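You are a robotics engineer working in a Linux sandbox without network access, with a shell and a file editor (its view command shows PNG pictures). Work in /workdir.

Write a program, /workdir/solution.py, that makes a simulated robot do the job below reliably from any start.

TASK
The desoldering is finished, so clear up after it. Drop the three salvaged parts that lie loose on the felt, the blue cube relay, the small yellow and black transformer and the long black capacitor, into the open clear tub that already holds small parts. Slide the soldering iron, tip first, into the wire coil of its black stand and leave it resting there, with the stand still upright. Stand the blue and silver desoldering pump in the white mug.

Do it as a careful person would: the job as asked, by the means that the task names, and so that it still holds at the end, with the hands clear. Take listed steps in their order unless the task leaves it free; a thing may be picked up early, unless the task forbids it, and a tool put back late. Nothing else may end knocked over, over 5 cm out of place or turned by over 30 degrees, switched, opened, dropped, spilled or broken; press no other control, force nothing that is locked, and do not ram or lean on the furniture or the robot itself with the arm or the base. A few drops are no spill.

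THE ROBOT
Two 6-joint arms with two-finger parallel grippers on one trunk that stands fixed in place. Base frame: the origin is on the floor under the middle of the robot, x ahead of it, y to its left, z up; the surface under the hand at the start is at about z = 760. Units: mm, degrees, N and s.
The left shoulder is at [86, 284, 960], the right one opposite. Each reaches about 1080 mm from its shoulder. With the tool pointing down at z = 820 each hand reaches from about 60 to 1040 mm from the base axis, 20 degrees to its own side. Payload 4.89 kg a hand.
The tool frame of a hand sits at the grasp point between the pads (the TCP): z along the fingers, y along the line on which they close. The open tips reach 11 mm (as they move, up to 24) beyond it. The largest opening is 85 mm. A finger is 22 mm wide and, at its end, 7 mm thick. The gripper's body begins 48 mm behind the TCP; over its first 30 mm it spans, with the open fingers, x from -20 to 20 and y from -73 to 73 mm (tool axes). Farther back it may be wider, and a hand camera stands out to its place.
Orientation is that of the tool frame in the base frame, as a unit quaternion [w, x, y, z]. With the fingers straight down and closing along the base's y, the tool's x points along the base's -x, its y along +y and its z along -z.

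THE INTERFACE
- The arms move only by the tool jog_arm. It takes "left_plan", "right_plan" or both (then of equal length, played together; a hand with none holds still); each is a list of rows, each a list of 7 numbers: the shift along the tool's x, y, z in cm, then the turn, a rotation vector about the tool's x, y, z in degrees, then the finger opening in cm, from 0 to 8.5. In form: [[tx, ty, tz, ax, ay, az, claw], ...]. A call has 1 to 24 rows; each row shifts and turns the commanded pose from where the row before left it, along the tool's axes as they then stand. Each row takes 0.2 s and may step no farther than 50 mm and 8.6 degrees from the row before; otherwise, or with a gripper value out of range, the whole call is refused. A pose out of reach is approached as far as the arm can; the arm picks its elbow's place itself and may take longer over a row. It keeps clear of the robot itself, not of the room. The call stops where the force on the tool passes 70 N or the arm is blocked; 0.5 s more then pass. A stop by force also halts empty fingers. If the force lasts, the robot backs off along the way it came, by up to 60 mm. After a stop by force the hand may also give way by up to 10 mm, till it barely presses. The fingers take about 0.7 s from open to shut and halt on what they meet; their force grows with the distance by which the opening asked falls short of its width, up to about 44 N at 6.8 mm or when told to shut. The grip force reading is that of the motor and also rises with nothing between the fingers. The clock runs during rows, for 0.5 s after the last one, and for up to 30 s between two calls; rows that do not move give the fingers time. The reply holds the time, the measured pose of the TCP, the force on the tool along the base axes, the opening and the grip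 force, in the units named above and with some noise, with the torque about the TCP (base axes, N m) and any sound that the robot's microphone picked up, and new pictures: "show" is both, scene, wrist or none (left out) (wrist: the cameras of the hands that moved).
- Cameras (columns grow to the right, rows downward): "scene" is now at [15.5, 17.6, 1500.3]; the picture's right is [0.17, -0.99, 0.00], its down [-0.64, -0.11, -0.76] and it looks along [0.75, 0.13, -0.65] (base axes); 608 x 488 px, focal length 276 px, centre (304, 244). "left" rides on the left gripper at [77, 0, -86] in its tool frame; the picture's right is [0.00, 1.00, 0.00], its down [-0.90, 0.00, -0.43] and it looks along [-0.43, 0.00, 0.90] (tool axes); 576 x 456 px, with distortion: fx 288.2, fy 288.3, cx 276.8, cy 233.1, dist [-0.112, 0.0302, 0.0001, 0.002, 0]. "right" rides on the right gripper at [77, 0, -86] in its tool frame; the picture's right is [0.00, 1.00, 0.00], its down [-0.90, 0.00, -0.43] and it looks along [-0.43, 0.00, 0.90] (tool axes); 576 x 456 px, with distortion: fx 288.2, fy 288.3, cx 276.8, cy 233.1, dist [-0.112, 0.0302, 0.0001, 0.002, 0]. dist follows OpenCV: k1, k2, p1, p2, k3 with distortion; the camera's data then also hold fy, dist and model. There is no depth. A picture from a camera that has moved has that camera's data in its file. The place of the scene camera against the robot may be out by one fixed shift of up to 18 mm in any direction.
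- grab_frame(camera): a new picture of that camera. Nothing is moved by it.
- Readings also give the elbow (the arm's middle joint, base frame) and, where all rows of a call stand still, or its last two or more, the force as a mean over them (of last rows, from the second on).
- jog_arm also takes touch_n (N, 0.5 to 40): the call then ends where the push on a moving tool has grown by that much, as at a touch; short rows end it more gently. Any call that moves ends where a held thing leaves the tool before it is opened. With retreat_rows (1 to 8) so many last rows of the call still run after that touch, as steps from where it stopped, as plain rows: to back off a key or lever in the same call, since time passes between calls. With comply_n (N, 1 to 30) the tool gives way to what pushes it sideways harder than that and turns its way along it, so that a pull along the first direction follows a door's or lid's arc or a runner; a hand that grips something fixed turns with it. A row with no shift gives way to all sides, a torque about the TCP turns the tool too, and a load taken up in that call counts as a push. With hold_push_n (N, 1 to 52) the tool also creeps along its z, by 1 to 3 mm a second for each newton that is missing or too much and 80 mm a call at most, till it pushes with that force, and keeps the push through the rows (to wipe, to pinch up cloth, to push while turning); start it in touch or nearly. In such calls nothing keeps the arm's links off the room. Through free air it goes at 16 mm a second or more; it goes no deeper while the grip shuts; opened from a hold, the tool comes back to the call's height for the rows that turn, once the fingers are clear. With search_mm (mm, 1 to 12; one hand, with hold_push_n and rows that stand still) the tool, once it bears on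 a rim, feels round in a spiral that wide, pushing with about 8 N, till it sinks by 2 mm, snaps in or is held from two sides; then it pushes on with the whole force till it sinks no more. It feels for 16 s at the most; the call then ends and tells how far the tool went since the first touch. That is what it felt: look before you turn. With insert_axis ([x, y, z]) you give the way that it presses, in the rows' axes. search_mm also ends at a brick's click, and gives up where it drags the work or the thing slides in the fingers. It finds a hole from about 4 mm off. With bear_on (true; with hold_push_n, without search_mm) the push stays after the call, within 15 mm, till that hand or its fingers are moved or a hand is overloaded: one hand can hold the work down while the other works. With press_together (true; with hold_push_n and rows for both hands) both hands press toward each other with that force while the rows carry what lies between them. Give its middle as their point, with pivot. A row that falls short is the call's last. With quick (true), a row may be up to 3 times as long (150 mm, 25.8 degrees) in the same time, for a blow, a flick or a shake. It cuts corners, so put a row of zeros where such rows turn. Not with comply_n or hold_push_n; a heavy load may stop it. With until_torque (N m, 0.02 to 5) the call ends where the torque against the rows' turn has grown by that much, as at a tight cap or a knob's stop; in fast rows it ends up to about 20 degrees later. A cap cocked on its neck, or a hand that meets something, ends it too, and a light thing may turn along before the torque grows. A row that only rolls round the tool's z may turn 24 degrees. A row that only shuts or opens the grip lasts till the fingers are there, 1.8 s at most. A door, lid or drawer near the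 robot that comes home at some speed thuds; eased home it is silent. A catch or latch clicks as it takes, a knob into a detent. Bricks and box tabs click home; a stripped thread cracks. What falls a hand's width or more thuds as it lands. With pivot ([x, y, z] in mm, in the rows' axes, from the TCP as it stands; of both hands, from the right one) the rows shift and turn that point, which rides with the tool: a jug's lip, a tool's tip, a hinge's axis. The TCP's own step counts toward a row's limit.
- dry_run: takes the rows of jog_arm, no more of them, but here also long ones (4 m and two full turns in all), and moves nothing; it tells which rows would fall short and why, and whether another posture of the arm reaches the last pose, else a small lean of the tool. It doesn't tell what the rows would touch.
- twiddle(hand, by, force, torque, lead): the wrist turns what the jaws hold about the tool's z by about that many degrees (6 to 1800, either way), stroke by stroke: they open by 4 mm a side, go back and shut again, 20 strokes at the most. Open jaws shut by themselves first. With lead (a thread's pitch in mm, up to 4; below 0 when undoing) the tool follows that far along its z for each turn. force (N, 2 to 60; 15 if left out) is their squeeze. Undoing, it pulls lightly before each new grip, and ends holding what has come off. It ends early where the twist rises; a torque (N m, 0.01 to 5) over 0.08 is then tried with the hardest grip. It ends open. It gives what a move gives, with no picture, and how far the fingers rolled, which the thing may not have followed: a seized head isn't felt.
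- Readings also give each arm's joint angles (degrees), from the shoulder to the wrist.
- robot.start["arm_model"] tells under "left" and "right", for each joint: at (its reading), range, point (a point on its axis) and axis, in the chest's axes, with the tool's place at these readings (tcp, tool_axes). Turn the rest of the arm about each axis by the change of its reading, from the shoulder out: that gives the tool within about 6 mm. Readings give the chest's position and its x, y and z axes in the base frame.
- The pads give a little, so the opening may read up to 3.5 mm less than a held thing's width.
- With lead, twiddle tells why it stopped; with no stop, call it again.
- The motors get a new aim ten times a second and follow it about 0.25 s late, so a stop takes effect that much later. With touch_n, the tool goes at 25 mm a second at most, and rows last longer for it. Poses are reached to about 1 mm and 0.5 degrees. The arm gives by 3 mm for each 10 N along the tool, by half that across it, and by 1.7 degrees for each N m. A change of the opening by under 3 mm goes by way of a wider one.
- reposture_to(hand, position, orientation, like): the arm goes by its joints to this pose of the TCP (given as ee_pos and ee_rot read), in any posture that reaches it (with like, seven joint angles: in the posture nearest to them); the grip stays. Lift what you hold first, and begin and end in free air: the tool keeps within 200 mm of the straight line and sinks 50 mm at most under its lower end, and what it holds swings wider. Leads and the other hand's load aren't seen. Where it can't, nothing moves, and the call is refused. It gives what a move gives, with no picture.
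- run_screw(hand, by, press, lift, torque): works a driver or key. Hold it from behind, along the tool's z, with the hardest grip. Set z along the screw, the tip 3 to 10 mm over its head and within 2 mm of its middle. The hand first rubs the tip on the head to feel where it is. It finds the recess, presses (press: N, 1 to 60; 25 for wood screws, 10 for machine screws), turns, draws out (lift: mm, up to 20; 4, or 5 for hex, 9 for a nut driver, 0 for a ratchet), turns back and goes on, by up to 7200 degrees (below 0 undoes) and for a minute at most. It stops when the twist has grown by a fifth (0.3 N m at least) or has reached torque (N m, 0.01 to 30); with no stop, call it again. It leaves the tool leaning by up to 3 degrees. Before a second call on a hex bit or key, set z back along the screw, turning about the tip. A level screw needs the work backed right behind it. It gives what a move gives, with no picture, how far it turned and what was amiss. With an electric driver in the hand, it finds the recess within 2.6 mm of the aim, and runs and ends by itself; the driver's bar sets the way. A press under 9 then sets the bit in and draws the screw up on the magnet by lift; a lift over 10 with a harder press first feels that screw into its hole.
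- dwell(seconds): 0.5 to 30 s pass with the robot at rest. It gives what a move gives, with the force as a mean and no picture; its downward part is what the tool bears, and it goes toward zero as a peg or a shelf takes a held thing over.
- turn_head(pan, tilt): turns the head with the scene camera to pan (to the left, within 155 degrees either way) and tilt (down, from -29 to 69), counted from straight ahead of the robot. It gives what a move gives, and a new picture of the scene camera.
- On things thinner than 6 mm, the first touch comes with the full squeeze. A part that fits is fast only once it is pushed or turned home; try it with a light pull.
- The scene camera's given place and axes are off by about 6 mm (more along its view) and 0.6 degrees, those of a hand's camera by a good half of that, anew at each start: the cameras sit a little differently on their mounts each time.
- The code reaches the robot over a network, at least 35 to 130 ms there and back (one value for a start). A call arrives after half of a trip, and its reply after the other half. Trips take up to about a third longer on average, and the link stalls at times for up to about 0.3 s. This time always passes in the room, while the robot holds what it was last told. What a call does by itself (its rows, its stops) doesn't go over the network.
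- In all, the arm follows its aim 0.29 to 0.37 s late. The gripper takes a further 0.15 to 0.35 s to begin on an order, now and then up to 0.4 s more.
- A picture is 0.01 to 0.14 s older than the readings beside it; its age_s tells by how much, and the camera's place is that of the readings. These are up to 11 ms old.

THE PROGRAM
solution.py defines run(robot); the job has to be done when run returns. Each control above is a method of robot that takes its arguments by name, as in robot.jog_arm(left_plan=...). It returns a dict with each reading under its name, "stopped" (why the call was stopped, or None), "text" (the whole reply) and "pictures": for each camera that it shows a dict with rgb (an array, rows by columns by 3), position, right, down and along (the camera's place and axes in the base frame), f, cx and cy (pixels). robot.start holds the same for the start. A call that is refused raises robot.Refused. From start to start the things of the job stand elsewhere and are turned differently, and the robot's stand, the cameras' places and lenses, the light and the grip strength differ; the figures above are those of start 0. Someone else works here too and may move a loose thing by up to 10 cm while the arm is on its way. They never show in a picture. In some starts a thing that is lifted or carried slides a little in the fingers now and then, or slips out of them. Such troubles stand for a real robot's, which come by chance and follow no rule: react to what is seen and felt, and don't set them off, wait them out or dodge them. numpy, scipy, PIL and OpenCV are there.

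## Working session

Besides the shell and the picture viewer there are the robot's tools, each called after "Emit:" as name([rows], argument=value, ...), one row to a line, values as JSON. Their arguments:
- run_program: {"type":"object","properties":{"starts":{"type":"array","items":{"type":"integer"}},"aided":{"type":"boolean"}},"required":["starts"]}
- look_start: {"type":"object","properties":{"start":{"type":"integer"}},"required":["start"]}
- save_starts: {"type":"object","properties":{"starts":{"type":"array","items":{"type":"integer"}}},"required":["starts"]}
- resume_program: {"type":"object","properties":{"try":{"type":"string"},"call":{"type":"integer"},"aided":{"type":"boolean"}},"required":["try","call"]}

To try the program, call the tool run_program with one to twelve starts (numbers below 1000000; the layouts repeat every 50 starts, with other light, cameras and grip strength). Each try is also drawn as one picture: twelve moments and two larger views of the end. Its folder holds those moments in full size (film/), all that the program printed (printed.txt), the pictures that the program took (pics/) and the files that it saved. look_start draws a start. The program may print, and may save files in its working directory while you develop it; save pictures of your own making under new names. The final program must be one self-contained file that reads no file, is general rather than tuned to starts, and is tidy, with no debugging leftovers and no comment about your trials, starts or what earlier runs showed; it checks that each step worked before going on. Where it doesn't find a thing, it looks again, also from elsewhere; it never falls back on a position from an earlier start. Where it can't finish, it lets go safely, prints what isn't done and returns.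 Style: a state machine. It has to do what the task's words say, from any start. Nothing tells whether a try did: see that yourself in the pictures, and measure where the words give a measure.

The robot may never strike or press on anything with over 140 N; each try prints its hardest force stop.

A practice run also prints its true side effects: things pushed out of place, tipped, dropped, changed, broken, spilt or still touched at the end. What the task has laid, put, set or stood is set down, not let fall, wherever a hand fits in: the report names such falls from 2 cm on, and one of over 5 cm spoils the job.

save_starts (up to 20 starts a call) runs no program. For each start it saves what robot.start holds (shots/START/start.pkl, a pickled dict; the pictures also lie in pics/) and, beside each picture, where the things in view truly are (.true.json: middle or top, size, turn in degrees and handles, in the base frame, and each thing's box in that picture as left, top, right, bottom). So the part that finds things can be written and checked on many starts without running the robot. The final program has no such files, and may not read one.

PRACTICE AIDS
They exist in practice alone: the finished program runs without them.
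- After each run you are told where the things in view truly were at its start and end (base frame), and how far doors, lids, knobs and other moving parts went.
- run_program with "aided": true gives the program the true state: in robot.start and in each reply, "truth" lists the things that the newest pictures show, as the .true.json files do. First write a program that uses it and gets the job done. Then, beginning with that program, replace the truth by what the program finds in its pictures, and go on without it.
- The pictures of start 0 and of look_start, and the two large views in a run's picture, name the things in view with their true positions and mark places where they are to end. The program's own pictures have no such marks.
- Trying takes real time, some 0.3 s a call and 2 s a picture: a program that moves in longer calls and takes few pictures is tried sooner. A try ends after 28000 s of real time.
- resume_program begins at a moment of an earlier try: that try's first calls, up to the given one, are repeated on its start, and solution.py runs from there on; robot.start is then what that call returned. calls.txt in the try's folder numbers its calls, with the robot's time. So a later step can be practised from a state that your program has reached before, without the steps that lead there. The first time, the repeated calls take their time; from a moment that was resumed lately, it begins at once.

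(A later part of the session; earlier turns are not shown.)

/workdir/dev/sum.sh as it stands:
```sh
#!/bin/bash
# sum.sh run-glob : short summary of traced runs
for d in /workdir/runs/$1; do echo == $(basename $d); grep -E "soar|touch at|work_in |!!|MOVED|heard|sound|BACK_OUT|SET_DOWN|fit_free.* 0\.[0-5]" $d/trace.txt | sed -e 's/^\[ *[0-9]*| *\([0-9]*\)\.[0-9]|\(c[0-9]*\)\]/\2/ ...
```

View /workdir/view/a.png

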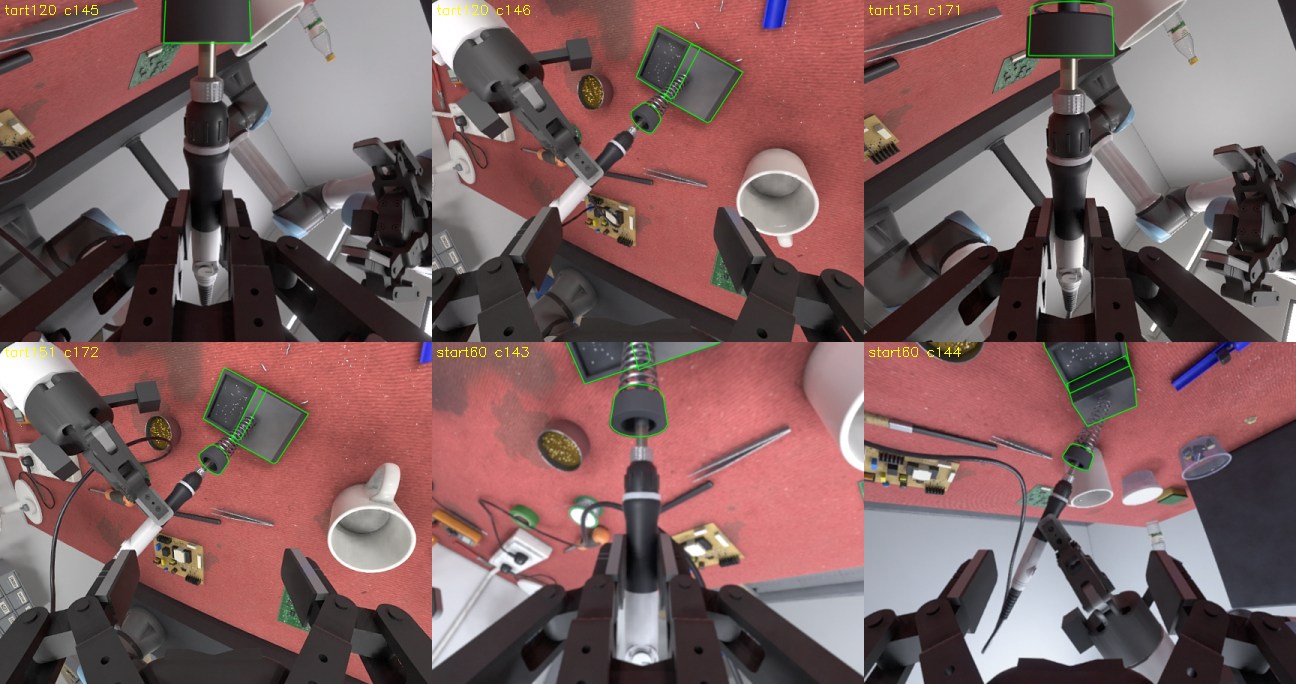

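Emit:
run_program(starts=[200,202,203,205,206,207,208,209,214,218,228,229], aided=true)

```text
start 200: the program did not end by itself; ended at 272 s after 111 calls; force stops 0; side effects: none; picture: runs/045_start200/film.png
truly, at the start (base frame, mm): small yellow transformer middle [620.0, 230.0, 768.0], turned -90.0 degrees; clear parts tub middle [710.0, 212.0, 788.0], turned -28.0 degrees; blue relay middle [558.0, 350.0, 767.0], turned 83.0 degrees; long black capacitor middle [520.0, 220.0, 766.0], turned -90.0 degrees; soldering iron middle [612.0, -232.0, 771.0], turned 0.0 degrees; iron stand coil top [746.0, 23.0, 803.0], turned -117.0 degrees; blue desoldering pump middle [579.0, 121.0, 770.0], turned -1.0 degrees; mug middle [926.0, 191.0, 807.0], turned -136.0 degrees; soldering iron stand middle [749.0, 8.0, 818.0], turned -117.0 degrees; black speaker cabinet middle [661.0, 578.0, 945.0], turned -90.0 degrees; desoldering pump release button middle [574.0, 121.0, 784.0], slid to -0.0 (shut 0.0, open 3.0); rosin lump middle [618.0, 350.0, 764.0], turned -90.0 degrees; soldering iron heat dial middle [669.0, -232.0, 780.0], turned to 150.0 degrees (shut 0.0, open 250.0); desoldering pump plunger middle [615.0, 120.0, 774.0], slid to 45.0 (shut 0.0, open 48.0)
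truly, at the end (base frame, mm): small yellow transformer middle [728.0, 224.0, 784.0], turned -101.0 degrees; clear parts tub middle [727.0, 222.0, 788.0], turned -37.0 degrees; blue relay middle [714.0, 215.0, 771.0], turned 112.0 degrees; long black capacitor middle [719.0, 202.0, 782.0], turned 57.0 degrees; soldering iron middle [612.0, -232.0, 771.0], turned 0.0 degrees; iron stand coil top [746.0, 23.0, 803.0], turned -117.0 degrees; blue desoldering pump middle [579.0, 121.0, 770.0], turned -1.0 degrees; mug middle [926.0, 191.0, 807.0], turned -136.0 degrees; soldering iron stand middle [749.0, 8.0, 818.0], turned -117.0 degrees; pale yellow disc capacitor middle [747.0, 213.0, 776.0], turned -20.0 degrees; small black capacitor middle [705.0, 208.0, 769.0], turned -54.0 degrees; dark purple capacitor middle [735.0, 229.0, 770.0], turned 11.0 degrees; dark grey inductor middle [745.0, 211.0, 769.0], turned -37.0 degrees; dark green capacitor middle [756.0, 223.0, 770.0], turned -37.0 degrees; small yellow capacitor middle [697.0, 215.0, 766.0], turned -32.0 degrees; red film capacitor middle [742.0, 196.0, 767.0], turned 33.0 degrees
truly, parts that move: desoldering pump release button slides from 0 (shut) to 3 (open) mm: -0 at the start, -0 to -0 on the way, -0 at the end; soldering iron heat dial turns from 0 (shut) to 250 (open) degrees: 150 at the start, 150 to 150 on the way, 150 at the end; desoldering pump plunger slides from 0 (shut) to 48 (open) mm: 45 at the start, 45 to 45 on the way, 45 at the end; brass wool slides from 0 (shut) to 14 (open) mm: -0 at the start, -0 to -0 on the way, -0 at the end; tweezers leg turns from 0 (shut) to 5 (open) degrees: -0 at the start, -0 to -0 on the way, -0 at the end

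start 202: the program ran to its end; ended at 500 s after 204 calls; force stops 0; side effects: none; picture: runs/045_start202/film.png
truly, at the start (base frame, mm): small yellow transformer middle [570.0, 180.0, 768.0], turned -90.0 degrees; clear parts tub middle [675.0, 311.0, 788.0], turned -131.0 degrees; blue relay middle [702.0, 114.0, 767.0], turned -38.0 degrees; long black capacitor middle [470.0, 170.0, 766.0], turned -90.0 degrees; soldering iron middle [435.0, -155.0, 771.0], turned -91.0 degrees; iron stand coil top [696.0, -27.0, 803.0], turned -117.0 degrees; blue desoldering pump middle [529.0, 71.0, 770.0], turned -1.0 degrees; mug middle [819.0, 135.0, 807.0], turned -60.0 degrees; soldering iron stand middle [699.0, -42.0, 818.0], turned -117.0 degrees; black speaker cabinet middle [611.0, 528.0, 945.0], turned -90.0 degrees; rosin lump middle [568.0, 300.0, 764.0], turned -90.0 degrees; red film capacitor middle [648.0, 297.0, 767.0], turned -61.0 degrees; pale yellow disc capacitor middle [665.0, 292.0, 776.0], turned -112.0 degrees; small black capacitor middle [666.0, 330.0, 769.0], turned -136.0 degrees; dark green capacitor middle [673.0, 280.0, 770.0], turned -131.0 degrees; desoldering pump release button middle [524.0, 71.0, 784.0], slid to -0.0 (shut 0.0, open 3.0)
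truly, at the end (base frame, mm): small yellow transformer middle [680.0, 338.0, 774.0], turned 11.0 degrees; clear parts tub middle [675.0, 311.0, 788.0], turned -131.0 degrees; blue relay middle [677.0, 320.0, 771.0], turned 17.0 degrees; long black capacitor middle [674.0, 308.0, 785.0], turned -29.0 degrees; soldering iron middle [764.0, -61.0, 894.0], turned -28.0 degrees; iron stand coil top [696.0, -27.0, 803.0], turned -117.0 degrees; blue desoldering pump middle [826.0, 169.0, 856.0], turned 48.0 degrees; mug middle [819.0, 135.0, 807.0], turned -60.0 degrees; soldering iron stand middle [700.0, -42.0, 818.0], turned -117.0 degrees; black speaker cabinet middle [611.0, 528.0, 945.0], turned -90.0 degrees; penlight battery middle [450.0, -470.0, 767.0], turned -90.0 degrees; penlight battery middle [490.0, -470.0, 767.0], turned -82.0 degrees
truly, parts that move: desoldering pump release button slides from 0 (shut) to 3 (open) mm: -0 at the start, -0 to -0 on the way, -0 at the end; soldering iron heat dial turns from 0 (shut) to 250 (open) degrees: 150 at the start, 150 to 150 on the way, 150 at the end; brass wool slides from 0 (shut) to 14 (open) mm: -0 at the start, -0 to -0 on the way, -0 at the end; desoldering pump plunger slides from 0 (shut) to 48 (open) mm: 45 at the start, 45 to 45 on the way, 45 at the end; tweezers leg turns from 0 (shut) to 5 (open) degrees: -0 at the start, -0 to -0 on the way, -0 at the end; left bench drawer slides from 0 (shut) to 320 (open) mm: 92 at the start, 92 to 92 on the way, 92 at the end

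start 203: the program did not end by itself; ended at 192 s after 66 calls; force stops 0; side effects: none; picture: runs/045_start203/film.png
truly, at the start (base frame, mm): small yellow transformer middle [570.0, 230.0, 768.0], turned -90.0 degrees; clear parts tub middle [647.0, 263.0, 788.0], turned -175.0 degrees; blue relay middle [649.0, 341.0, 767.0], turned -120.0 degrees; long black capacitor middle [470.0, 220.0, 766.0], turned -90.0 degrees; soldering iron middle [459.0, -70.0, 771.0], turned -104.0 degrees; iron stand coil top [696.0, 23.0, 803.0], turned -117.0 degrees; blue desoldering pump middle [529.0, 121.0, 770.0], turned -1.0 degrees; mug middle [870.0, 171.0, 807.0], turned 176.0 degrees; soldering iron stand middle [699.0, 8.0, 818.0], turned -117.0 degrees; black speaker cabinet middle [611.0, 577.0, 945.0], turned -90.0 degrees; desoldering pump release button middle [524.0, 121.0, 784.0], slid to -0.0 (shut 0.0, open 3.0); soldering iron heat dial middle [446.0, -125.0, 780.0], turned to 150.0 degrees (shut 0.0, open 250.0); desoldering pump plunger middle [565.0, 120.0, 774.0], slid to 45.0 (shut 0.0, open 48.0); rosin lump middle [568.0, 350.0, 764.0], turned -90.0 degrees; brass wool middle [715.0, -150.0, 781.0], slid to -0.0 (shut 0.0, open 14.0); brass wool tip cleaner middle [715.0, -150.0, 775.0], turned -90.0 degrees
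truly, at the end (base frame, mm): clear parts tub middle [647.0, 263.0, 788.0], turned -175.0 degrees; blue relay middle [661.0, 266.0, 774.0], turned -88.0 degrees; long black capacitor middle [470.0, 220.0, 766.0], turned -90.0 degrees; soldering iron middle [459.0, -70.0, 771.0], turned -104.0 degrees; iron stand coil top [696.0, 23.0, 803.0], turned -117.0 degrees; blue desoldering pump middle [529.0, 121.0, 770.0], turned -1.0 degrees; mug middle [870.0, 171.0, 807.0], turned 176.0 degrees; soldering iron stand middle [699.0, 8.0, 818.0], turned -117.0 degrees; pale yellow disc capacitor middle [626.0, 256.0, 776.0], turned -155.0 degrees; dark purple capacitor middle [646.0, 254.0, 770.0], turned -125.0 degrees; small black capacitor middle [653.0, 283.0, 769.0], turned -179.0 degrees; black capacitor middle [672.0, 248.0, 770.0], turned -51.0 degrees; dark grey inductor middle [626.0, 258.0, 769.0], turned -175.0 degrees; small yellow capacitor middle [664.0, 286.0, 766.0], turned -168.0 degrees; black transistor middle [678.0, 265.0, 766.0], turned -125.0 degrees; grey box fuse middle [676.0, 277.0, 766.0], turned 165.0 degrees
truly, parts that move: desoldering pump release button slides from 0 (shut) to 3 (open) mm: -0 at the start, -0 to -0 on the way, -0 at the end; soldering iron heat dial turns from 0 (shut) to 250 (open) degrees: 150 at the start, 150 to 150 on the way, 150 at the end; desoldering pump plunger slides from 0 (shut) to 48 (open) mm: 45 at the start, 45 to 45 on the way, 45 at the end; brass wool slides from 0 (shut) to 14 (open) mm: -0 at the start, -0 to -0 on the way, -0 at the end; tweezers leg turns from 0 (shut) to 5 (open) degrees: -0 at the start, -0 to -0 on the way, -0 at the end

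start 205: the program ran to its end; ended at 530 s after 226 calls; force stops 0; side effects: none; picture: runs/045_start205/film.png
truly, at the start (base frame, mm): small yellow transformer middle [620.0, 130.0, 768.0], turned -90.0 degrees; clear parts tub middle [731.0, 116.0, 788.0], turned -176.0 degrees; blue relay middle [575.0, -35.0, 767.0], turned 74.0 degrees; long black capacitor middle [520.0, 120.0, 766.0], turned -90.0 degrees; soldering iron middle [570.0, -268.0, 771.0], turned 163.0 degrees; iron stand coil top [746.0, -77.0, 803.0], turned -117.0 degrees; blue desoldering pump middle [579.0, 21.0, 770.0], turned -1.0 degrees; mug middle [917.0, 102.0, 807.0], turned 154.0 degrees; soldering iron stand middle [749.0, -92.0, 818.0], turned -117.0 degrees; black speaker cabinet middle [661.0, 477.0, 945.0], turned -90.0 degrees; soldering iron heat dial middle [516.0, -251.0, 780.0], turned to 150.0 degrees (shut 0.0, open 250.0); rosin lump middle [618.0, 250.0, 764.0], turned -90.0 degrees; desoldering pump release button middle [574.0, 21.0, 784.0], slid to -0.0 (shut 0.0, open 3.0); brass wool middle [765.0, -250.0, 781.0], slid to -0.0 (shut 0.0, open 14.0); brass wool tip cleaner middle [765.0, -250.0, 775.0], turned -90.0 degrees; pale yellow disc capacitor middle [710.0, 110.0, 776.0], turned -157.0 degrees
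truly, at the end (base frame, mm): small yellow transformer middle [729.0, 126.0, 771.0], turned -68.0 degrees; clear parts tub middle [731.0, 116.0, 788.0], turned -176.0 degrees; blue relay middle [750.0, 118.0, 776.0], turned -179.0 degrees; long black capacitor middle [721.0, 97.0, 777.0], turned -11.0 degrees; soldering iron middle [812.0, -111.0, 894.0], turned -27.0 degrees; iron stand coil top [745.0, -77.0, 803.0], turned -117.0 degrees; blue desoldering pump middle [950.0, 111.0, 856.0], turned 44.0 degrees; mug middle [917.0, 102.0, 807.0], turned 154.0 degrees; soldering iron stand middle [748.0, -92.0, 818.0], turned -117.0 degrees; black speaker cabinet middle [661.0, 477.0, 945.0], turned -90.0 degrees; penlight battery middle [500.0, -520.0, 767.0], turned -90.0 degrees
truly, parts that move: soldering iron heat dial turns from 0 (shut) to 250 (open) degrees: 150 at the start, 150 to 150 on the way, 150 at the end; desoldering pump release button slides from 0 (shut) to 3 (open) mm: -0 at the start, -0 to -0 on the way, -0 at the end; brass wool slides from 0 (shut) to 14 (open) mm: -0 at the start, -0 to -0 on the way, -0 at the end; tweezers leg turns from 0 (shut) to 5 (open) degrees: -0 at the start, -0 to -0 on the way, -0 at the end; desoldering pump plunger slides from 0 (shut) to 48 (open) mm: 45 at the start, 45 to 45 on the way, 45 at the end; left bench drawer slides from 0 (shut) to 320 (open) mm: 92 at the start, 92 to 92 on the way, 92 at the end
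grasp: the iron did not come up

start 206: the program ran to its end; ended at 472 s after 198 calls; force stops 0; side effects: none; picture: runs/045_start206/film.png
truly, at the start (base frame, mm): small yellow transformer middle [620.0, 230.0, 768.0], turned -90.0 degrees; clear parts tub middle [746.0, 367.0, 788.0], turned 71.0 degrees; blue relay middle [593.0, 310.0, 767.0], turned 55.0 degrees; long black capacitor middle [520.0, 220.0, 766.0], turned -90.0 degrees; soldering iron middle [567.0, -37.0, 771.0], turned 89.0 degrees; iron stand coil top [746.0, 23.0, 803.0], turned -117.0 degrees; blue desoldering pump middle [578.0, 145.0, 771.0], turned 3.0 degrees; mug middle [840.0, 176.0, 807.0], turned -60.0 degrees; soldering iron stand middle [749.0, 8.0, 818.0], turned -117.0 degrees; black speaker cabinet middle [661.0, 577.0, 945.0], turned -90.0 degrees; soldering iron heat dial middle [568.0, 20.0, 780.0], turned to 150.0 degrees (shut 0.0, open 250.0); rosin lump middle [618.0, 350.0, 764.0], turned -90.0 degrees
truly, at the end (base frame, mm): small yellow transformer middle [727.0, 386.0, 771.0], turned 24.0 degrees; clear parts tub middle [745.0, 363.0, 788.0], turned 71.0 degrees; blue relay middle [763.0, 370.0, 774.0], turned 123.0 degrees; long black capacitor middle [744.0, 358.0, 777.0], turned 27.0 degrees; soldering iron middle [813.0, -12.0, 894.0], turned -27.0 degrees; iron stand coil top [746.0, 22.0, 803.0], turned -117.0 degrees; blue desoldering pump middle [842.0, 213.0, 856.0], turned 58.0 degrees; mug middle [840.0, 176.0, 807.0], turned -60.0 degrees; soldering iron stand middle [749.0, 7.0, 818.0], turned -117.0 degrees; black speaker cabinet middle [661.0, 577.0, 945.0], turned -90.0 degrees; penlight battery middle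 [500.0, -420.0, 767.0], turned -90.0 degrees; penlight battery middle [540.0, -420.0, 767.0], turned -82.0 degrees
truly, parts that move: soldering iron heat dial turns from 0 (shut) to 250 (open) degrees: 150 at the start, 150 to 150 on the way, 150 at the end; desoldering pump plunger slides from 0 (shut) to 48 (open) mm: 45 at the start, 45 to 45 on the way, 45 at the end; brass wool slides from 0 (shut) to 14 (open) mm: -0 at the start, -0 to -0 on the way, -0 at the end; tweezers leg turns from 0 (shut) to 5 (open) degrees: -0 at the start, -0 to -0 on the way, -0 at the end; desoldering pump release button slides from 0 (shut) to 3 (open) mm: -0 at the start, -0 to -0 on the way, -0 at the end

start 207: the program ran to its end; ended at 531 s after 227 calls; force stops 0; side effects: none; picture: runs/045_start207/film.png
truly, at the start (base frame, mm): small yellow transformer middle [620.0, 180.0, 768.0], turned -90.0 degrees; clear parts tub middle [719.0, 270.0, 788.0], turned -173.0 degrees; blue relay middle [551.0, 355.0, 767.0], turned 177.0 degrees; long black capacitor middle [520.0, 170.0, 766.0], turned -90.0 degrees; soldering iron middle [581.0, -292.0, 771.0], turned 163.0 degrees; iron stand coil top [746.0, -27.0, 803.0], turned -117.0 degrees; blue desoldering pump middle [579.0, 71.0, 770.0], turned -1.0 degrees; mug middle [849.0, 140.0, 807.0], turned 9.0 degrees; soldering iron stand middle [749.0, -42.0, 818.0], turned -117.0 degrees; soldering iron heat dial middle [527.0, -275.0, 780.0], turned to 150.0 degrees (shut 0.0, open 250.0); brass wool middle [765.0, -200.0, 781.0], slid to -0.0 (shut 0.0, open 14.0); brass wool tip cleaner middle [765.0, -200.0, 775.0], turned -90.0 degrees; black speaker cabinet middle [661.0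, 527.0, 945.0], turned -90.0 degrees; desoldering pump release button middle [574.0, 71.0, 784.0], slid to -0.0 (shut 0.0, open 3.0); desoldering pump plunger middle [615.0, 70.0, 774.0], slid to 45.0 (shut 0.0, open 48.0); rosin lump middle [618.0, 300.0, 764.0], turned -90.0 degrees
truly, at the end (base frame, mm): small yellow transformer middle [706.0, 283.0, 773.0], turned -25.0 degrees; clear parts tub middle [719.0, 270.0, 788.0], turned -173.0 degrees; blue relay middle [734.0, 275.0, 774.0], turned -168.0 degrees; long black capacitor middle [717.0, 263.0, 782.0], turned -18.0 degrees; soldering iron middle [809.0, -58.0, 903.0], turned -28.0 degrees; iron stand coil top [737.0, -20.0, 803.0], turned -117.0 degrees; blue desoldering pump middle [854.0, 132.0, 856.0], turned -15.0 degrees; mug middle [849.0, 140.0, 807.0], turned 9.0 degrees; soldering iron stand middle [740.0, -35.0, 818.0], turned -117.0 degrees; black speaker cabinet middle [661.0, 527.0, 945.0], turned -90.0 degrees; penlight battery middle [500.0, -470.0, 767.0], turned -90.0 degrees
truly, parts that move: soldering iron heat dial turns from 0 (shut) to 250 (open) degrees: 150 at the start, 150 to 150 on the way, 150 at the end; brass wool slides from 0 (shut) to 14 (open) mm: -0 at the start, -0 to -0 on the way, -0 at the end; desoldering pump release button slides from 0 (shut) to 3 (open) mm: -0 at the start, -0 to -0 on the way, -0 at the end; desoldering pump plunger slides from 0 (shut) to 48 (open) mm: 45 at the start, 45 to 45 on the way, 45 at the end; tweezers leg turns from 0 (shut) to 5 (open) degrees: -0 at the start, -0 to -0 on the way, -0 at the end; left bench drawer slides from 0 (shut) to 320 (open) mm: 92 at the start, 92 to 92 on the way, 92 at the end

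start 208: the program did not end by itself; ended at 97 s after 37 calls; force stops 0; side effects: none; picture: runs/045_start208/film.png
truly, at the start (base frame, mm): small yellow transformer middle [570.0, 180.0, 768.0], turned -90.0 degrees; clear parts tub middle [672.0, 308.0, 788.0], turned 34.0 degrees; blue relay middle [505.0, 320.0, 767.0], turned 58.0 degrees; long black capacitor middle [470.0, 170.0, 766.0], turned -90.0 degrees; soldering iron middle [517.0, -135.0, 771.0], turned 55.0 degrees; iron stand coil top [696.0, -27.0, 803.0], turned -117.0 degrees; blue desoldering pump middle [529.0, 71.0, 770.0], turned 0.0 degrees; mug middle [698.0, 161.0, 807.0], turned -40.0 degrees; soldering iron stand middle [699.0, -42.0, 818.0], turned -117.0 degrees; black speaker cabinet middle [611.0, 528.0, 945.0], turned -90.0 degrees; soldering iron heat dial middle [550.0, -88.0, 780.0], turned to 150.0 degrees (shut 0.0, open 250.0); rosin lump middle [568.0, 300.0, 764.0], turned -90.0 degrees; black capacitor middle [643.0, 309.0, 770.0], turned 159.0 degrees; black transistor middle [649.0, 293.0, 766.0], turned 84.0 degrees; desoldering pump release button middle [524.0, 71.0, 784.0], slid to -0.0 (shut 0.0, open 3.0); dark purple capacitor middle [668.0, 316.0, 770.0], turned 84.0 degrees
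truly, at the end (base frame, mm): small yellow transformer middle [570.0, 180.0, 768.0], turned -90.0 degrees; clear parts tub middle [672.0, 308.0, 788.0], turned 34.0 degrees; long black capacitor middle [470.0, 170.0, 766.0], turned -90.0 degrees; soldering iron middle [517.0, -135.0, 771.0], turned 55.0 degrees; iron stand coil top [696.0, -27.0, 803.0], turned -117.0 degrees; blue desoldering pump middle [529.0, 71.0, 770.0], turned 0.0 degrees; mug middle [698.0, 161.0, 807.0], turned -40.0 degrees; soldering iron stand middle [699.0, -42.0, 818.0], turned -117.0 degrees; black speaker cabinet middle [611.0, 528.0, 945.0], turned -90.0 degrees; penlight battery middle [450.0, -470.0, 767.0], turned -90.0 degrees; penlight battery middle [490.0, -470.0, 767.0], turned -82.0 degrees
truly, parts that move: soldering iron heat dial turns from 0 (shut) to 250 (open) degrees: 150 at the start, 150 to 150 on the way, 150 at the end; desoldering pump release button slides from 0 (shut) to 3 (open) mm: -0 at the start, -0 to -0 on the way, -0 at the end; desoldering pump plunger slides from 0 (shut) to 48 (open) mm: 45 at the start, 45 to 45 on the way, 45 at the end; brass wool slides from 0 (shut) to 14 (open) mm: -0 at the start, -0 to -0 on the way, -0 at the end; tweezers leg turns from 0 (shut) to 5 (open) degrees: -0 at the start, -0 to -0 on the way, -0 at the end

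start 209: the program ran to its end; ended at 509 s after 215 calls; force stops 0; side effects: none; picture: runs/045_start209/film.png
truly, at the start (base frame, mm): small yellow transformer middle [570.0, 180.0, 768.0], turned -90.0 degrees; clear parts tub middle [689.0, 283.0, 788.0], turned 163.0 degrees; blue relay middle [551.0, 113.0, 767.0], turned -21.0 degrees; long black capacitor middle [470.0, 170.0, 766.0], turned -90.0 degrees; soldering iron middle [514.0, -269.0, 771.0], turned -4.0 degrees; iron stand coil top [696.0, -27.0, 803.0], turned -117.0 degrees; blue desoldering pump middle [529.0, 71.0, 770.0], turned -1.0 degrees; mug middle [728.0, 139.0, 807.0], turned -171.0 degrees; soldering iron stand middle [699.0, -42.0, 818.0], turned -117.0 degrees; brass wool middle [715.0, -200.0, 781.0], slid to -0.0 (shut 0.0, open 14.0); soldering iron heat dial middle [571.0, -273.0, 782.0], turned to 150.0 degrees (shut 0.0, open 250.0); brass wool tip cleaner middle [715.0, -200.0, 775.0], turned -90.0 degrees; soldering iron cord middle [611.0, -317.0, 767.0]; black speaker cabinet middle [611.0, 527.0, 945.0], turned -90.0 degrees; solder wire reel middle [802.0, -313.0, 774.0], turned -110.0 degrees; rosin lump middle [568.0, 300.0, 764.0], turned -90.0 degrees
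truly, at the end (base frame, mm): clear parts tub middle [689.0, 283.0, 788.0], turned 163.0 degrees; blue relay middle [695.0, 289.0, 771.0], turned 38.0 degrees; long black capacitor middle [676.0, 271.0, 778.0], turned -27.0 degrees; soldering iron middle [761.0, -60.0, 895.0], turned -27.0 degrees; iron stand coil top [693.0, -25.0, 803.0], turned -117.0 degrees; blue desoldering pump middle [770.0, 144.0, 856.0], turned 3.0 degrees; mug middle [728.0, 139.0, 807.0], turned -171.0 degrees; soldering iron stand middle [697.0, -40.0, 818.0], turned -117.0 degrees; black speaker cabinet middle [611.0, 527.0, 945.0], turned -90.0 degrees; penlight battery middle [450.0, -470.0, 767.0], turned -90.0 degrees; penlight battery middle [490.0, -470.0, 767.0], turned -82.0 degrees
truly, parts that move: brass wool slides from 0 (shut) to 14 (open) mm: -0 at the start, -0 to -0 on the way, -0 at the end; soldering iron heat dial turns from 0 (shut) to 250 (open) degrees: 150 at the start, 150 to 150 on the way, 150 at the end; desoldering pump plunger slides from 0 (shut) to 48 (open) mm: 45 at the start, 45 to 45 on the way, 45 at the end; desoldering pump release button slides from 0 (shut) to 3 (open) mm: -0 at the start, -0 to -0 on the way, -0 at the end; tweezers leg turns from 0 (shut) to 5 (open) degrees: -0 at the start, -0 to -0 on the way, -0 at the end; left bench drawer slides from 0 (shut) to 320 (open) mm: 92 at the start, 92 to 92 on the way, 92 at the end
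align: the pump is not in line with the mug

start 214: the program did not end by itself; ended at 168 s after 59 calls; force stops 0; side effects: none; picture: runs/045_start214/film.png
truly, at the start (base frame, mm): small yellow transformer middle [570.0, 180.0, 768.0], turned -90.0 degrees; clear parts tub middle [663.0, 298.0, 788.0], turned 93.0 degrees; blue relay middle [507.0, 28.0, 767.0], turned -28.0 degrees; long black capacitor middle [470.0, 170.0, 766.0], turned -90.0 degrees; soldering iron middle [523.0, -374.0, 771.0], turned -180.0 degrees; iron stand coil top [696.0, -27.0, 803.0], turned -117.0 degrees; blue desoldering pump middle [529.0, 71.0, 770.0], turned -1.0 degrees; mug middle [867.0, 138.0, 807.0], turned 129.0 degrees; soldering iron stand middle [699.0, -42.0, 818.0], turned -117.0 degrees; black speaker cabinet middle [611.0, 528.0, 945.0], turned -90.0 degrees; pale yellow disc capacitor middle [657.0, 319.0, 776.0], turned 112.0 degrees; dark green capacitor middle [643.0, 322.0, 770.0], turned 93.0 degrees; brass wool middle [715.0, -200.0, 781.0], slid to -0.0 (shut 0.0, open 14.0); dark purple capacitor middle [654.0, 299.0, 770.0], turned 143.0 degrees; soldering iron cord middle [544.0, -331.0, 771.0]; red film capacitor middle [672.0, 327.0, 767.0], turned 163.0 degrees
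truly, at the end (base frame, mm): small yellow transformer middle [570.0, 180.0, 768.0], turned -90.0 degrees; clear parts tub middle [663.0, 298.0, 788.0], turned 93.0 degrees; blue relay middle [676.0, 307.0, 771.0], turned -41.0 degrees; long black capacitor middle [470.0, 170.0, 766.0], turned -90.0 degrees; soldering iron middle [523.0, -374.0, 771.0], turned -180.0 degrees; iron stand coil top [696.0, -27.0, 803.0], turned -117.0 degrees; blue desoldering pump middle [529.0, 71.0, 770.0], turned -1.0 degrees; mug middle [867.0, 138.0, 807.0], turned 129.0 degrees; soldering iron stand middle [699.0, -42.0, 818.0], turned -117.0 degrees; pale yellow disc capacitor middle [657.0, 319.0, 776.0], turned 112.0 degrees; small black capacitor middle [683.0, 291.0, 769.0], turned 89.0 degrees; dark purple capacitor middle [654.0, 299.0, 770.0], turned 143.0 degrees; small yellow capacitor middle [685.0, 280.0, 766.0], turned 100.0 degrees; black capacitor middle [648.0, 274.0, 770.0], turned -142.0 degrees; eight-pin chip middle [684.0, 318.0, 766.0], turned 143.0 degrees; black transistor middle [664.0, 270.0, 766.0], turned 143.0 degrees
truly, parts that move: brass wool slides from 0 (shut) to 14 (open) mm: -0 at the start, -0 to -0 on the way, -0 at the end; soldering iron heat dial turns from 0 (shut) to 250 (open) degrees: 150 at the start, 150 to 150 on the way, 150 at the end; desoldering pump release button slides from 0 (shut) to 3 (open) mm: -0 at the start, -0 to -0 on the way, -0 at the end; desoldering pump plunger slides from 0 (shut) to 48 (open) mm: 45 at the start, 45 to 45 on the way, 45 at the end; tweezers leg turns from 0 (shut) to 5 (open) degrees: -0 at the start, -0 to -0 on the way, -0 at the end

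start 218: the program ran to its end; ended at 522 s after 213 calls; force stops 0; side effects: none; picture: runs/045_start218/film.png
truly, at the start (base frame, mm): small yellow transformer middle [670.0, 180.0, 768.0], turned -90.0 degrees; clear parts tub middle [795.0, 300.0, 788.0], turned -48.0 degrees; blue relay middle [567.0, 270.0, 767.0], turned -161.0 degrees; long black capacitor middle [570.0, 170.0, 766.0], turned -90.0 degrees; soldering iron middle [614.0, -135.0, 771.0], turned 73.0 degrees; iron stand coil top [796.0, -27.0, 803.0], turned -117.0 degrees; blue desoldering pump middle [630.0, 86.0, 770.0], turned -2.0 degrees; mug middle [953.0, 116.0, 807.0], turned -179.0 degrees; soldering iron stand middle [799.0, -42.0, 818.0], turned -117.0 degrees; black speaker cabinet middle [711.0, 528.0, 945.0], turned -90.0 degrees; soldering iron heat dial middle [631.0, -81.0, 780.0], turned to 150.0 degrees (shut 0.0, open 250.0); rosin lump middle [668.0, 300.0, 764.0], turned -90.0 degrees; desoldering pump release button middle [626.0, 100.0, 770.0], slid to -0.0 (shut 0.0, open 3.0)
truly, at the end (base frame, mm): small yellow transformer middle [794.0, 318.0, 776.0], turned -134.0 degrees; clear parts tub middle [795.0, 300.0, 788.0], turned -48.0 degrees; blue relay middle [816.0, 310.0, 772.0], turned 130.0 degrees; long black capacitor middle [804.0, 307.0, 785.0], turned 3.0 degrees; soldering iron middle [863.0, -61.0, 894.0], turned -27.0 degrees; iron stand coil top [795.0, -26.0, 803.0], turned -117.0 degrees; blue desoldering pump middle [992.0, 126.0, 856.0], turned 28.0 degrees; mug middle [953.0, 116.0, 807.0], turned -179.0 degrees; soldering iron stand middle [799.0, -42.0, 818.0], turned -117.0 degrees; black speaker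 cabinet middle [711.0, 528.0, 945.0], turned -90.0 degrees
truly, parts that move: soldering iron heat dial turns from 0 (shut) to 250 (open) degrees: 150 at the start, 150 to 150 on the way, 150 at the end; desoldering pump release button slides from 0 (shut) to 3 (open) mm: -0 at the start, -0 to -0 on the way, -0 at the end; desoldering pump plunger slides from 0 (shut) to 48 (open) mm: 45 at the start, 45 to 45 on the way, 45 at the end; brass wool slides from 0 (shut) to 14 (open) mm: -0 at the start, -0 to -0 on the way, -0 at the end; tweezers leg turns from 0 (shut) to 5 (open) degrees: -0 at the start, -0 to -0 on the way, -0 at the end

start 228: the program ran to its end; ended at 486 s after 204 calls; force stops 0; side effects: none; picture: runs/045_start228/film.png
truly, at the start (base frame, mm): small yellow transformer middle [570.0, 180.0, 768.0], turned -90.0 degrees; clear parts tub middle [469.0, 271.0, 788.0], turned -131.0 degrees; blue relay middle [694.0, 340.0, 767.0], turned 17.0 degrees; long black capacitor middle [470.0, 170.0, 766.0], turned -90.0 degrees; soldering iron middle [518.0, -208.0, 771.0], turned 23.0 degrees; iron stand coil top [696.0, -27.0, 803.0], turned -117.0 degrees; blue desoldering pump middle [529.0, 71.0, 770.0], turned -1.0 degrees; mug middle [794.0, 128.0, 807.0], turned 93.0 degrees; soldering iron stand middle [699.0, -42.0, 818.0], turned -117.0 degrees; black speaker cabinet middle [611.0, 528.0, 945.0], turned -90.0 degrees; pale yellow disc capacitor middle [459.0, 252.0, 776.0], turned -111.0 degrees; black capacitor middle [497.0, 278.0, 770.0], turned -5.0 degrees; dark purple capacitor middle [475.0, 264.0, 770.0], turned -81.0 degrees; small black capacitor middle [459.0, 290.0, 769.0], turned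 -135.0 degrees; dark green capacitor middle [467.0, 240.0, 770.0], turned -131.0 degrees; black transistor middle [487.0, 292.0, 766.0], turned -80.0 degrees
truly, at the end (base frame, mm): small yellow transformer middle [445.0, 279.0, 773.0], turned -65.0 degrees; clear parts tub middle [469.0, 271.0, 788.0], turned -131.0 degrees; blue relay middle [471.0, 285.0, 774.0], turned 171.0 degrees; long black capacitor middle [462.0, 260.0, 784.0], turned -34.0 degrees; soldering iron middle [763.0, -61.0, 894.0], turned -26.0 degrees; iron stand coil top [695.0, -27.0, 803.0], turned -117.0 degrees; blue desoldering pump middle [813.0, 94.0, 856.0], turned -34.0 degrees; mug middle [794.0, 128.0, 807.0], turned 93.0 degrees; soldering iron stand middle [699.0, -42.0, 818.0], turned -117.0 degrees; black speaker cabinet middle [611.0, 528.0, 945.0], turned -90.0 degrees; penlight battery middle [450.0, -470.0, 767.0], turned -90.0 degrees; penlight battery middle [490.0, -470.0, 767.0], turned -82.0 degrees; small yellow capacitor middle [464.0, 300.0, 766.0], turned -125.0 degrees; grey box fuse middle [479.0, 303.0, 766.0], turned -153.0 degrees; pale yellow disc capacitor middle [459.0, 252.0, 776.0], turned -111.0 degrees; black transistor middle [487.0, 295.0, 766.0], turned -80.0 degrees
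truly, parts that move: soldering iron heat dial turns from 0 (shut) to 250 (open) degrees: 150 at the start, 150 to 150 on the way, 150 at the end; desoldering pump release button slides from 0 (shut) to 3 (open) mm: -0 at the start, -0 to -0 on the way, -0 at the end; desoldering pump plunger slides from 0 (shut) to 48 (open) mm: 45 at the start, 45 to 45 on the way, 45 at the end; brass wool slides from 0 (shut) to 14 (open) mm: -0 at the start, -0 to -0 on the way, -0 at the end; tweezers leg turns from 0 (shut) to 5 (open) degrees: -0 at the start, -0 to -0 on the way, -0 at the end; left bench drawer slides from 0 (shut) to 320 (open) mm: 92 at the start, 92 to 92 on the way, 92 at the end

start 229: the program ran to its end; ended at 486 s after 202 calls; force stops 0; side effects: none; picture: runs/045_start229/film.png
truly, at the start (base frame, mm): small yellow transformer middle [670.0, 230.0, 768.0], turned -90.0 degrees; clear parts tub middle [776.0, 347.0, 788.0], turned -76.0 degrees; blue relay middle [639.0, 155.0, 767.0], turned -3.0 degrees; long black capacitor middle [570.0, 220.0, 766.0], turned -90.0 degrees; soldering iron middle [576.0, -131.0, 771.0], turned -103.0 degrees; iron stand coil top [796.0, 23.0, 803.0], turned -117.0 degrees; blue desoldering pump middle [629.0, 121.0, 770.0], turned -1.0 degrees; mug middle [896.0, 214.0, 807.0], turned 5.0 degrees; soldering iron stand middle [799.0, 8.0, 818.0], turned -117.0 degrees; black speaker cabinet middle [711.0, 578.0, 945.0], turned -90.0 degrees; soldering iron heat dial middle [563.0, -187.0, 782.0], turned to 150.0 degrees (shut 0.0, open 250.0); rosin lump middle [668.0, 350.0, 764.0], turned -90.0 degrees
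truly, at the end (base frame, mm): small yellow transformer middle [762.0, 336.0, 773.0], turned -27.0 degrees; clear parts tub middle [776.0, 347.0, 788.0], turned -76.0 degrees; long black capacitor middle [781.0, 355.0, 785.0], turned -28.0 degrees; soldering iron middle [861.0, -10.0, 894.0], turned -27.0 degrees; iron stand coil top [794.0, 24.0, 803.0], turned -117.0 degrees; blue desoldering pump middle [893.0, 232.0, 856.0], turned 50.0 degrees; mug middle [896.0, 214.0, 807.0], turned 5.0 degrees; soldering iron stand middle [797.0, 9.0, 818.0], turned -117.0 degrees; black speaker cabinet middle [711.0, 578.0, 945.0], turned -90.0 degrees
truly, parts that move: soldering iron heat dial turns from 0 (shut) to 250 (open) degrees: 150 at the start, 150 to 150 on the way, 150 at the end; desoldering pump plunger slides from 0 (shut) to 48 (open) mm: 45 at the start, 45 to 45 on the way, 45 at the end; desoldering pump release button slides from 0 (shut) to 3 (open) mm: -0 at the start, -0 to -0 on the way, -0 at the end; brass wool slides from 0 (shut) to 14 (open) mm: -0 at the start, -0 to -0 on the way, -0 at the end; tweezers leg turns from 0 (shut) to 5 (open) degrees: -0 at the start, -0 to -0 on the way, -0 at the end; left bench drawer slides from 0 (shut) to 320 (open) mm: 92 at the start, 92 to 92 on the way, 92 at the end
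```

```bash
cd /workdir; for s in 200 203 208 214; do echo "== $s"; ls runs/045_start$s; tail -c 300 runs/045_start$s/printed.txt; tail -2 runs/045_start$s/trace.txt | cut -c1-160; tail -1 runs/045_start$s/calls.txt | cut -c1-150; done; free -m; cat /sys/fs/cgroup/memory.max /sys/fs/cgroup/memory.peak /sys/fs/cgroup/memory.events 2>/dev/null; dmesg 2>/dev/null | tail -5; df -h /workdir | tail -1
```

```text
== 200
calls.txt
film
film.png
pics
printed.txt
solution.py
trace.txt
[ 442|271.7|c110] VERIFY capacitor
[ 443|271.7|c111]   find tub 0.53 [727. 222.   0.] err [0. 0. 0.] tilt 0
111 271.8 s grab_frame
== 203
calls.txt
film
film.png
pics
printed.txt
solution.py
trace.txt
[ 340|191.5|c65] VERIFY relay
[ 341|191.5|c66]   find tub 0.55 [647. 263.   0.] err [0. 0. 0.] tilt 0
66 191.6 s grab_frame
== 208
calls.txt
film
film.png
pics
printed.txt
solution.py
trace.txt
[   0|  0.0|c0] BEGIN relay
37 97.3 s jog_arm
== 214
calls.txt
film
film.png
pics
printed.txt
solution.py
trace.txt
[ 345|168.4|c58] VERIFY relay
[ 346|168.4|c59]   find tub 0.62 [663. 298.   0.] err [ 0.  0. -0.] tilt 0
59 168.4 s grab_frame
               total        used        free      shared  buff/cache   available
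Mem:            3987         346        3332          13         537        3641
Swap:              0           0           0
/dev/vda        252G  7.3G   74G   9% /
```

```bash
cd /workdir && dev/sum.sh '045*' | grep -v soar
```

```text
== 045_start200
c79 MOVED tub [17. 10.] err [0. 0. 0.] tilt 0
== 045_start202
c154 touch at [71.7 -0.2 -0.2]
c159 work_in release 76 80 83 84 84 uv [-0.4 -0. ] 
c166 fit_free iron 0.59 moved [5.4 2.3] elev 48 err [-1.1 0.6 1.5 0.5] tilt 52
== 045_start203
== 045_start205
c128 !! Trouble('the iron did not come up')
c170 touch at [67.6 -0.6 -1.3]
c183 work_in release 68 68 68 68 69 72 75 77 80 81 83 84 84 uv [-1.2 0.4] 
== 045_start206
c148 touch at [71.8 -0.9 -0.9]
c152 work_in release 75 81 84 84 uv [-1.3 -0.7] 
== 045_start207
c145 touch at [67.6 -0.1 -0.3]
c181 work_in release 68 68 68 68 68 67 68 68 69 69 69 69 69 69 69 69 70 70 72 76 76 76 76 77 77 78 77 78 79 78 79 80 80 80 80 81 uv [2.7 6.5] 
c190 MOVED stand [-8.3 7.3] err [ 0.5 -0.5 -0.6] tilt 0
== 045_start208
== 045_start209
c143 touch at [68.3 -1. 1.5]
c155 work_in release 69 69 69 69 69 69 69 73 77 81 85 85 uv [1.2 1.7] 
c184 !! Trouble('the pump is not in line with the mug')
== 045_start214
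== 045_start218
c152 touch at [67.2 1.1 0.2]
c164 work_in release 67 68 68 68 73 74 77 79 82 83 85 85 uv [-0. 1.5] 
== 045_start228
c150 touch at [72.5 0. -0.2]
c154 work_in release 77 81 85 86 uv [-0.4 -0. ] 
== 045_start229
c144 touch at [67.7 1.6 0.6]
c155 work_in release 68 68 68 69 73 76 79 81 83 85 85 uv [-0.2 0.7] 
```

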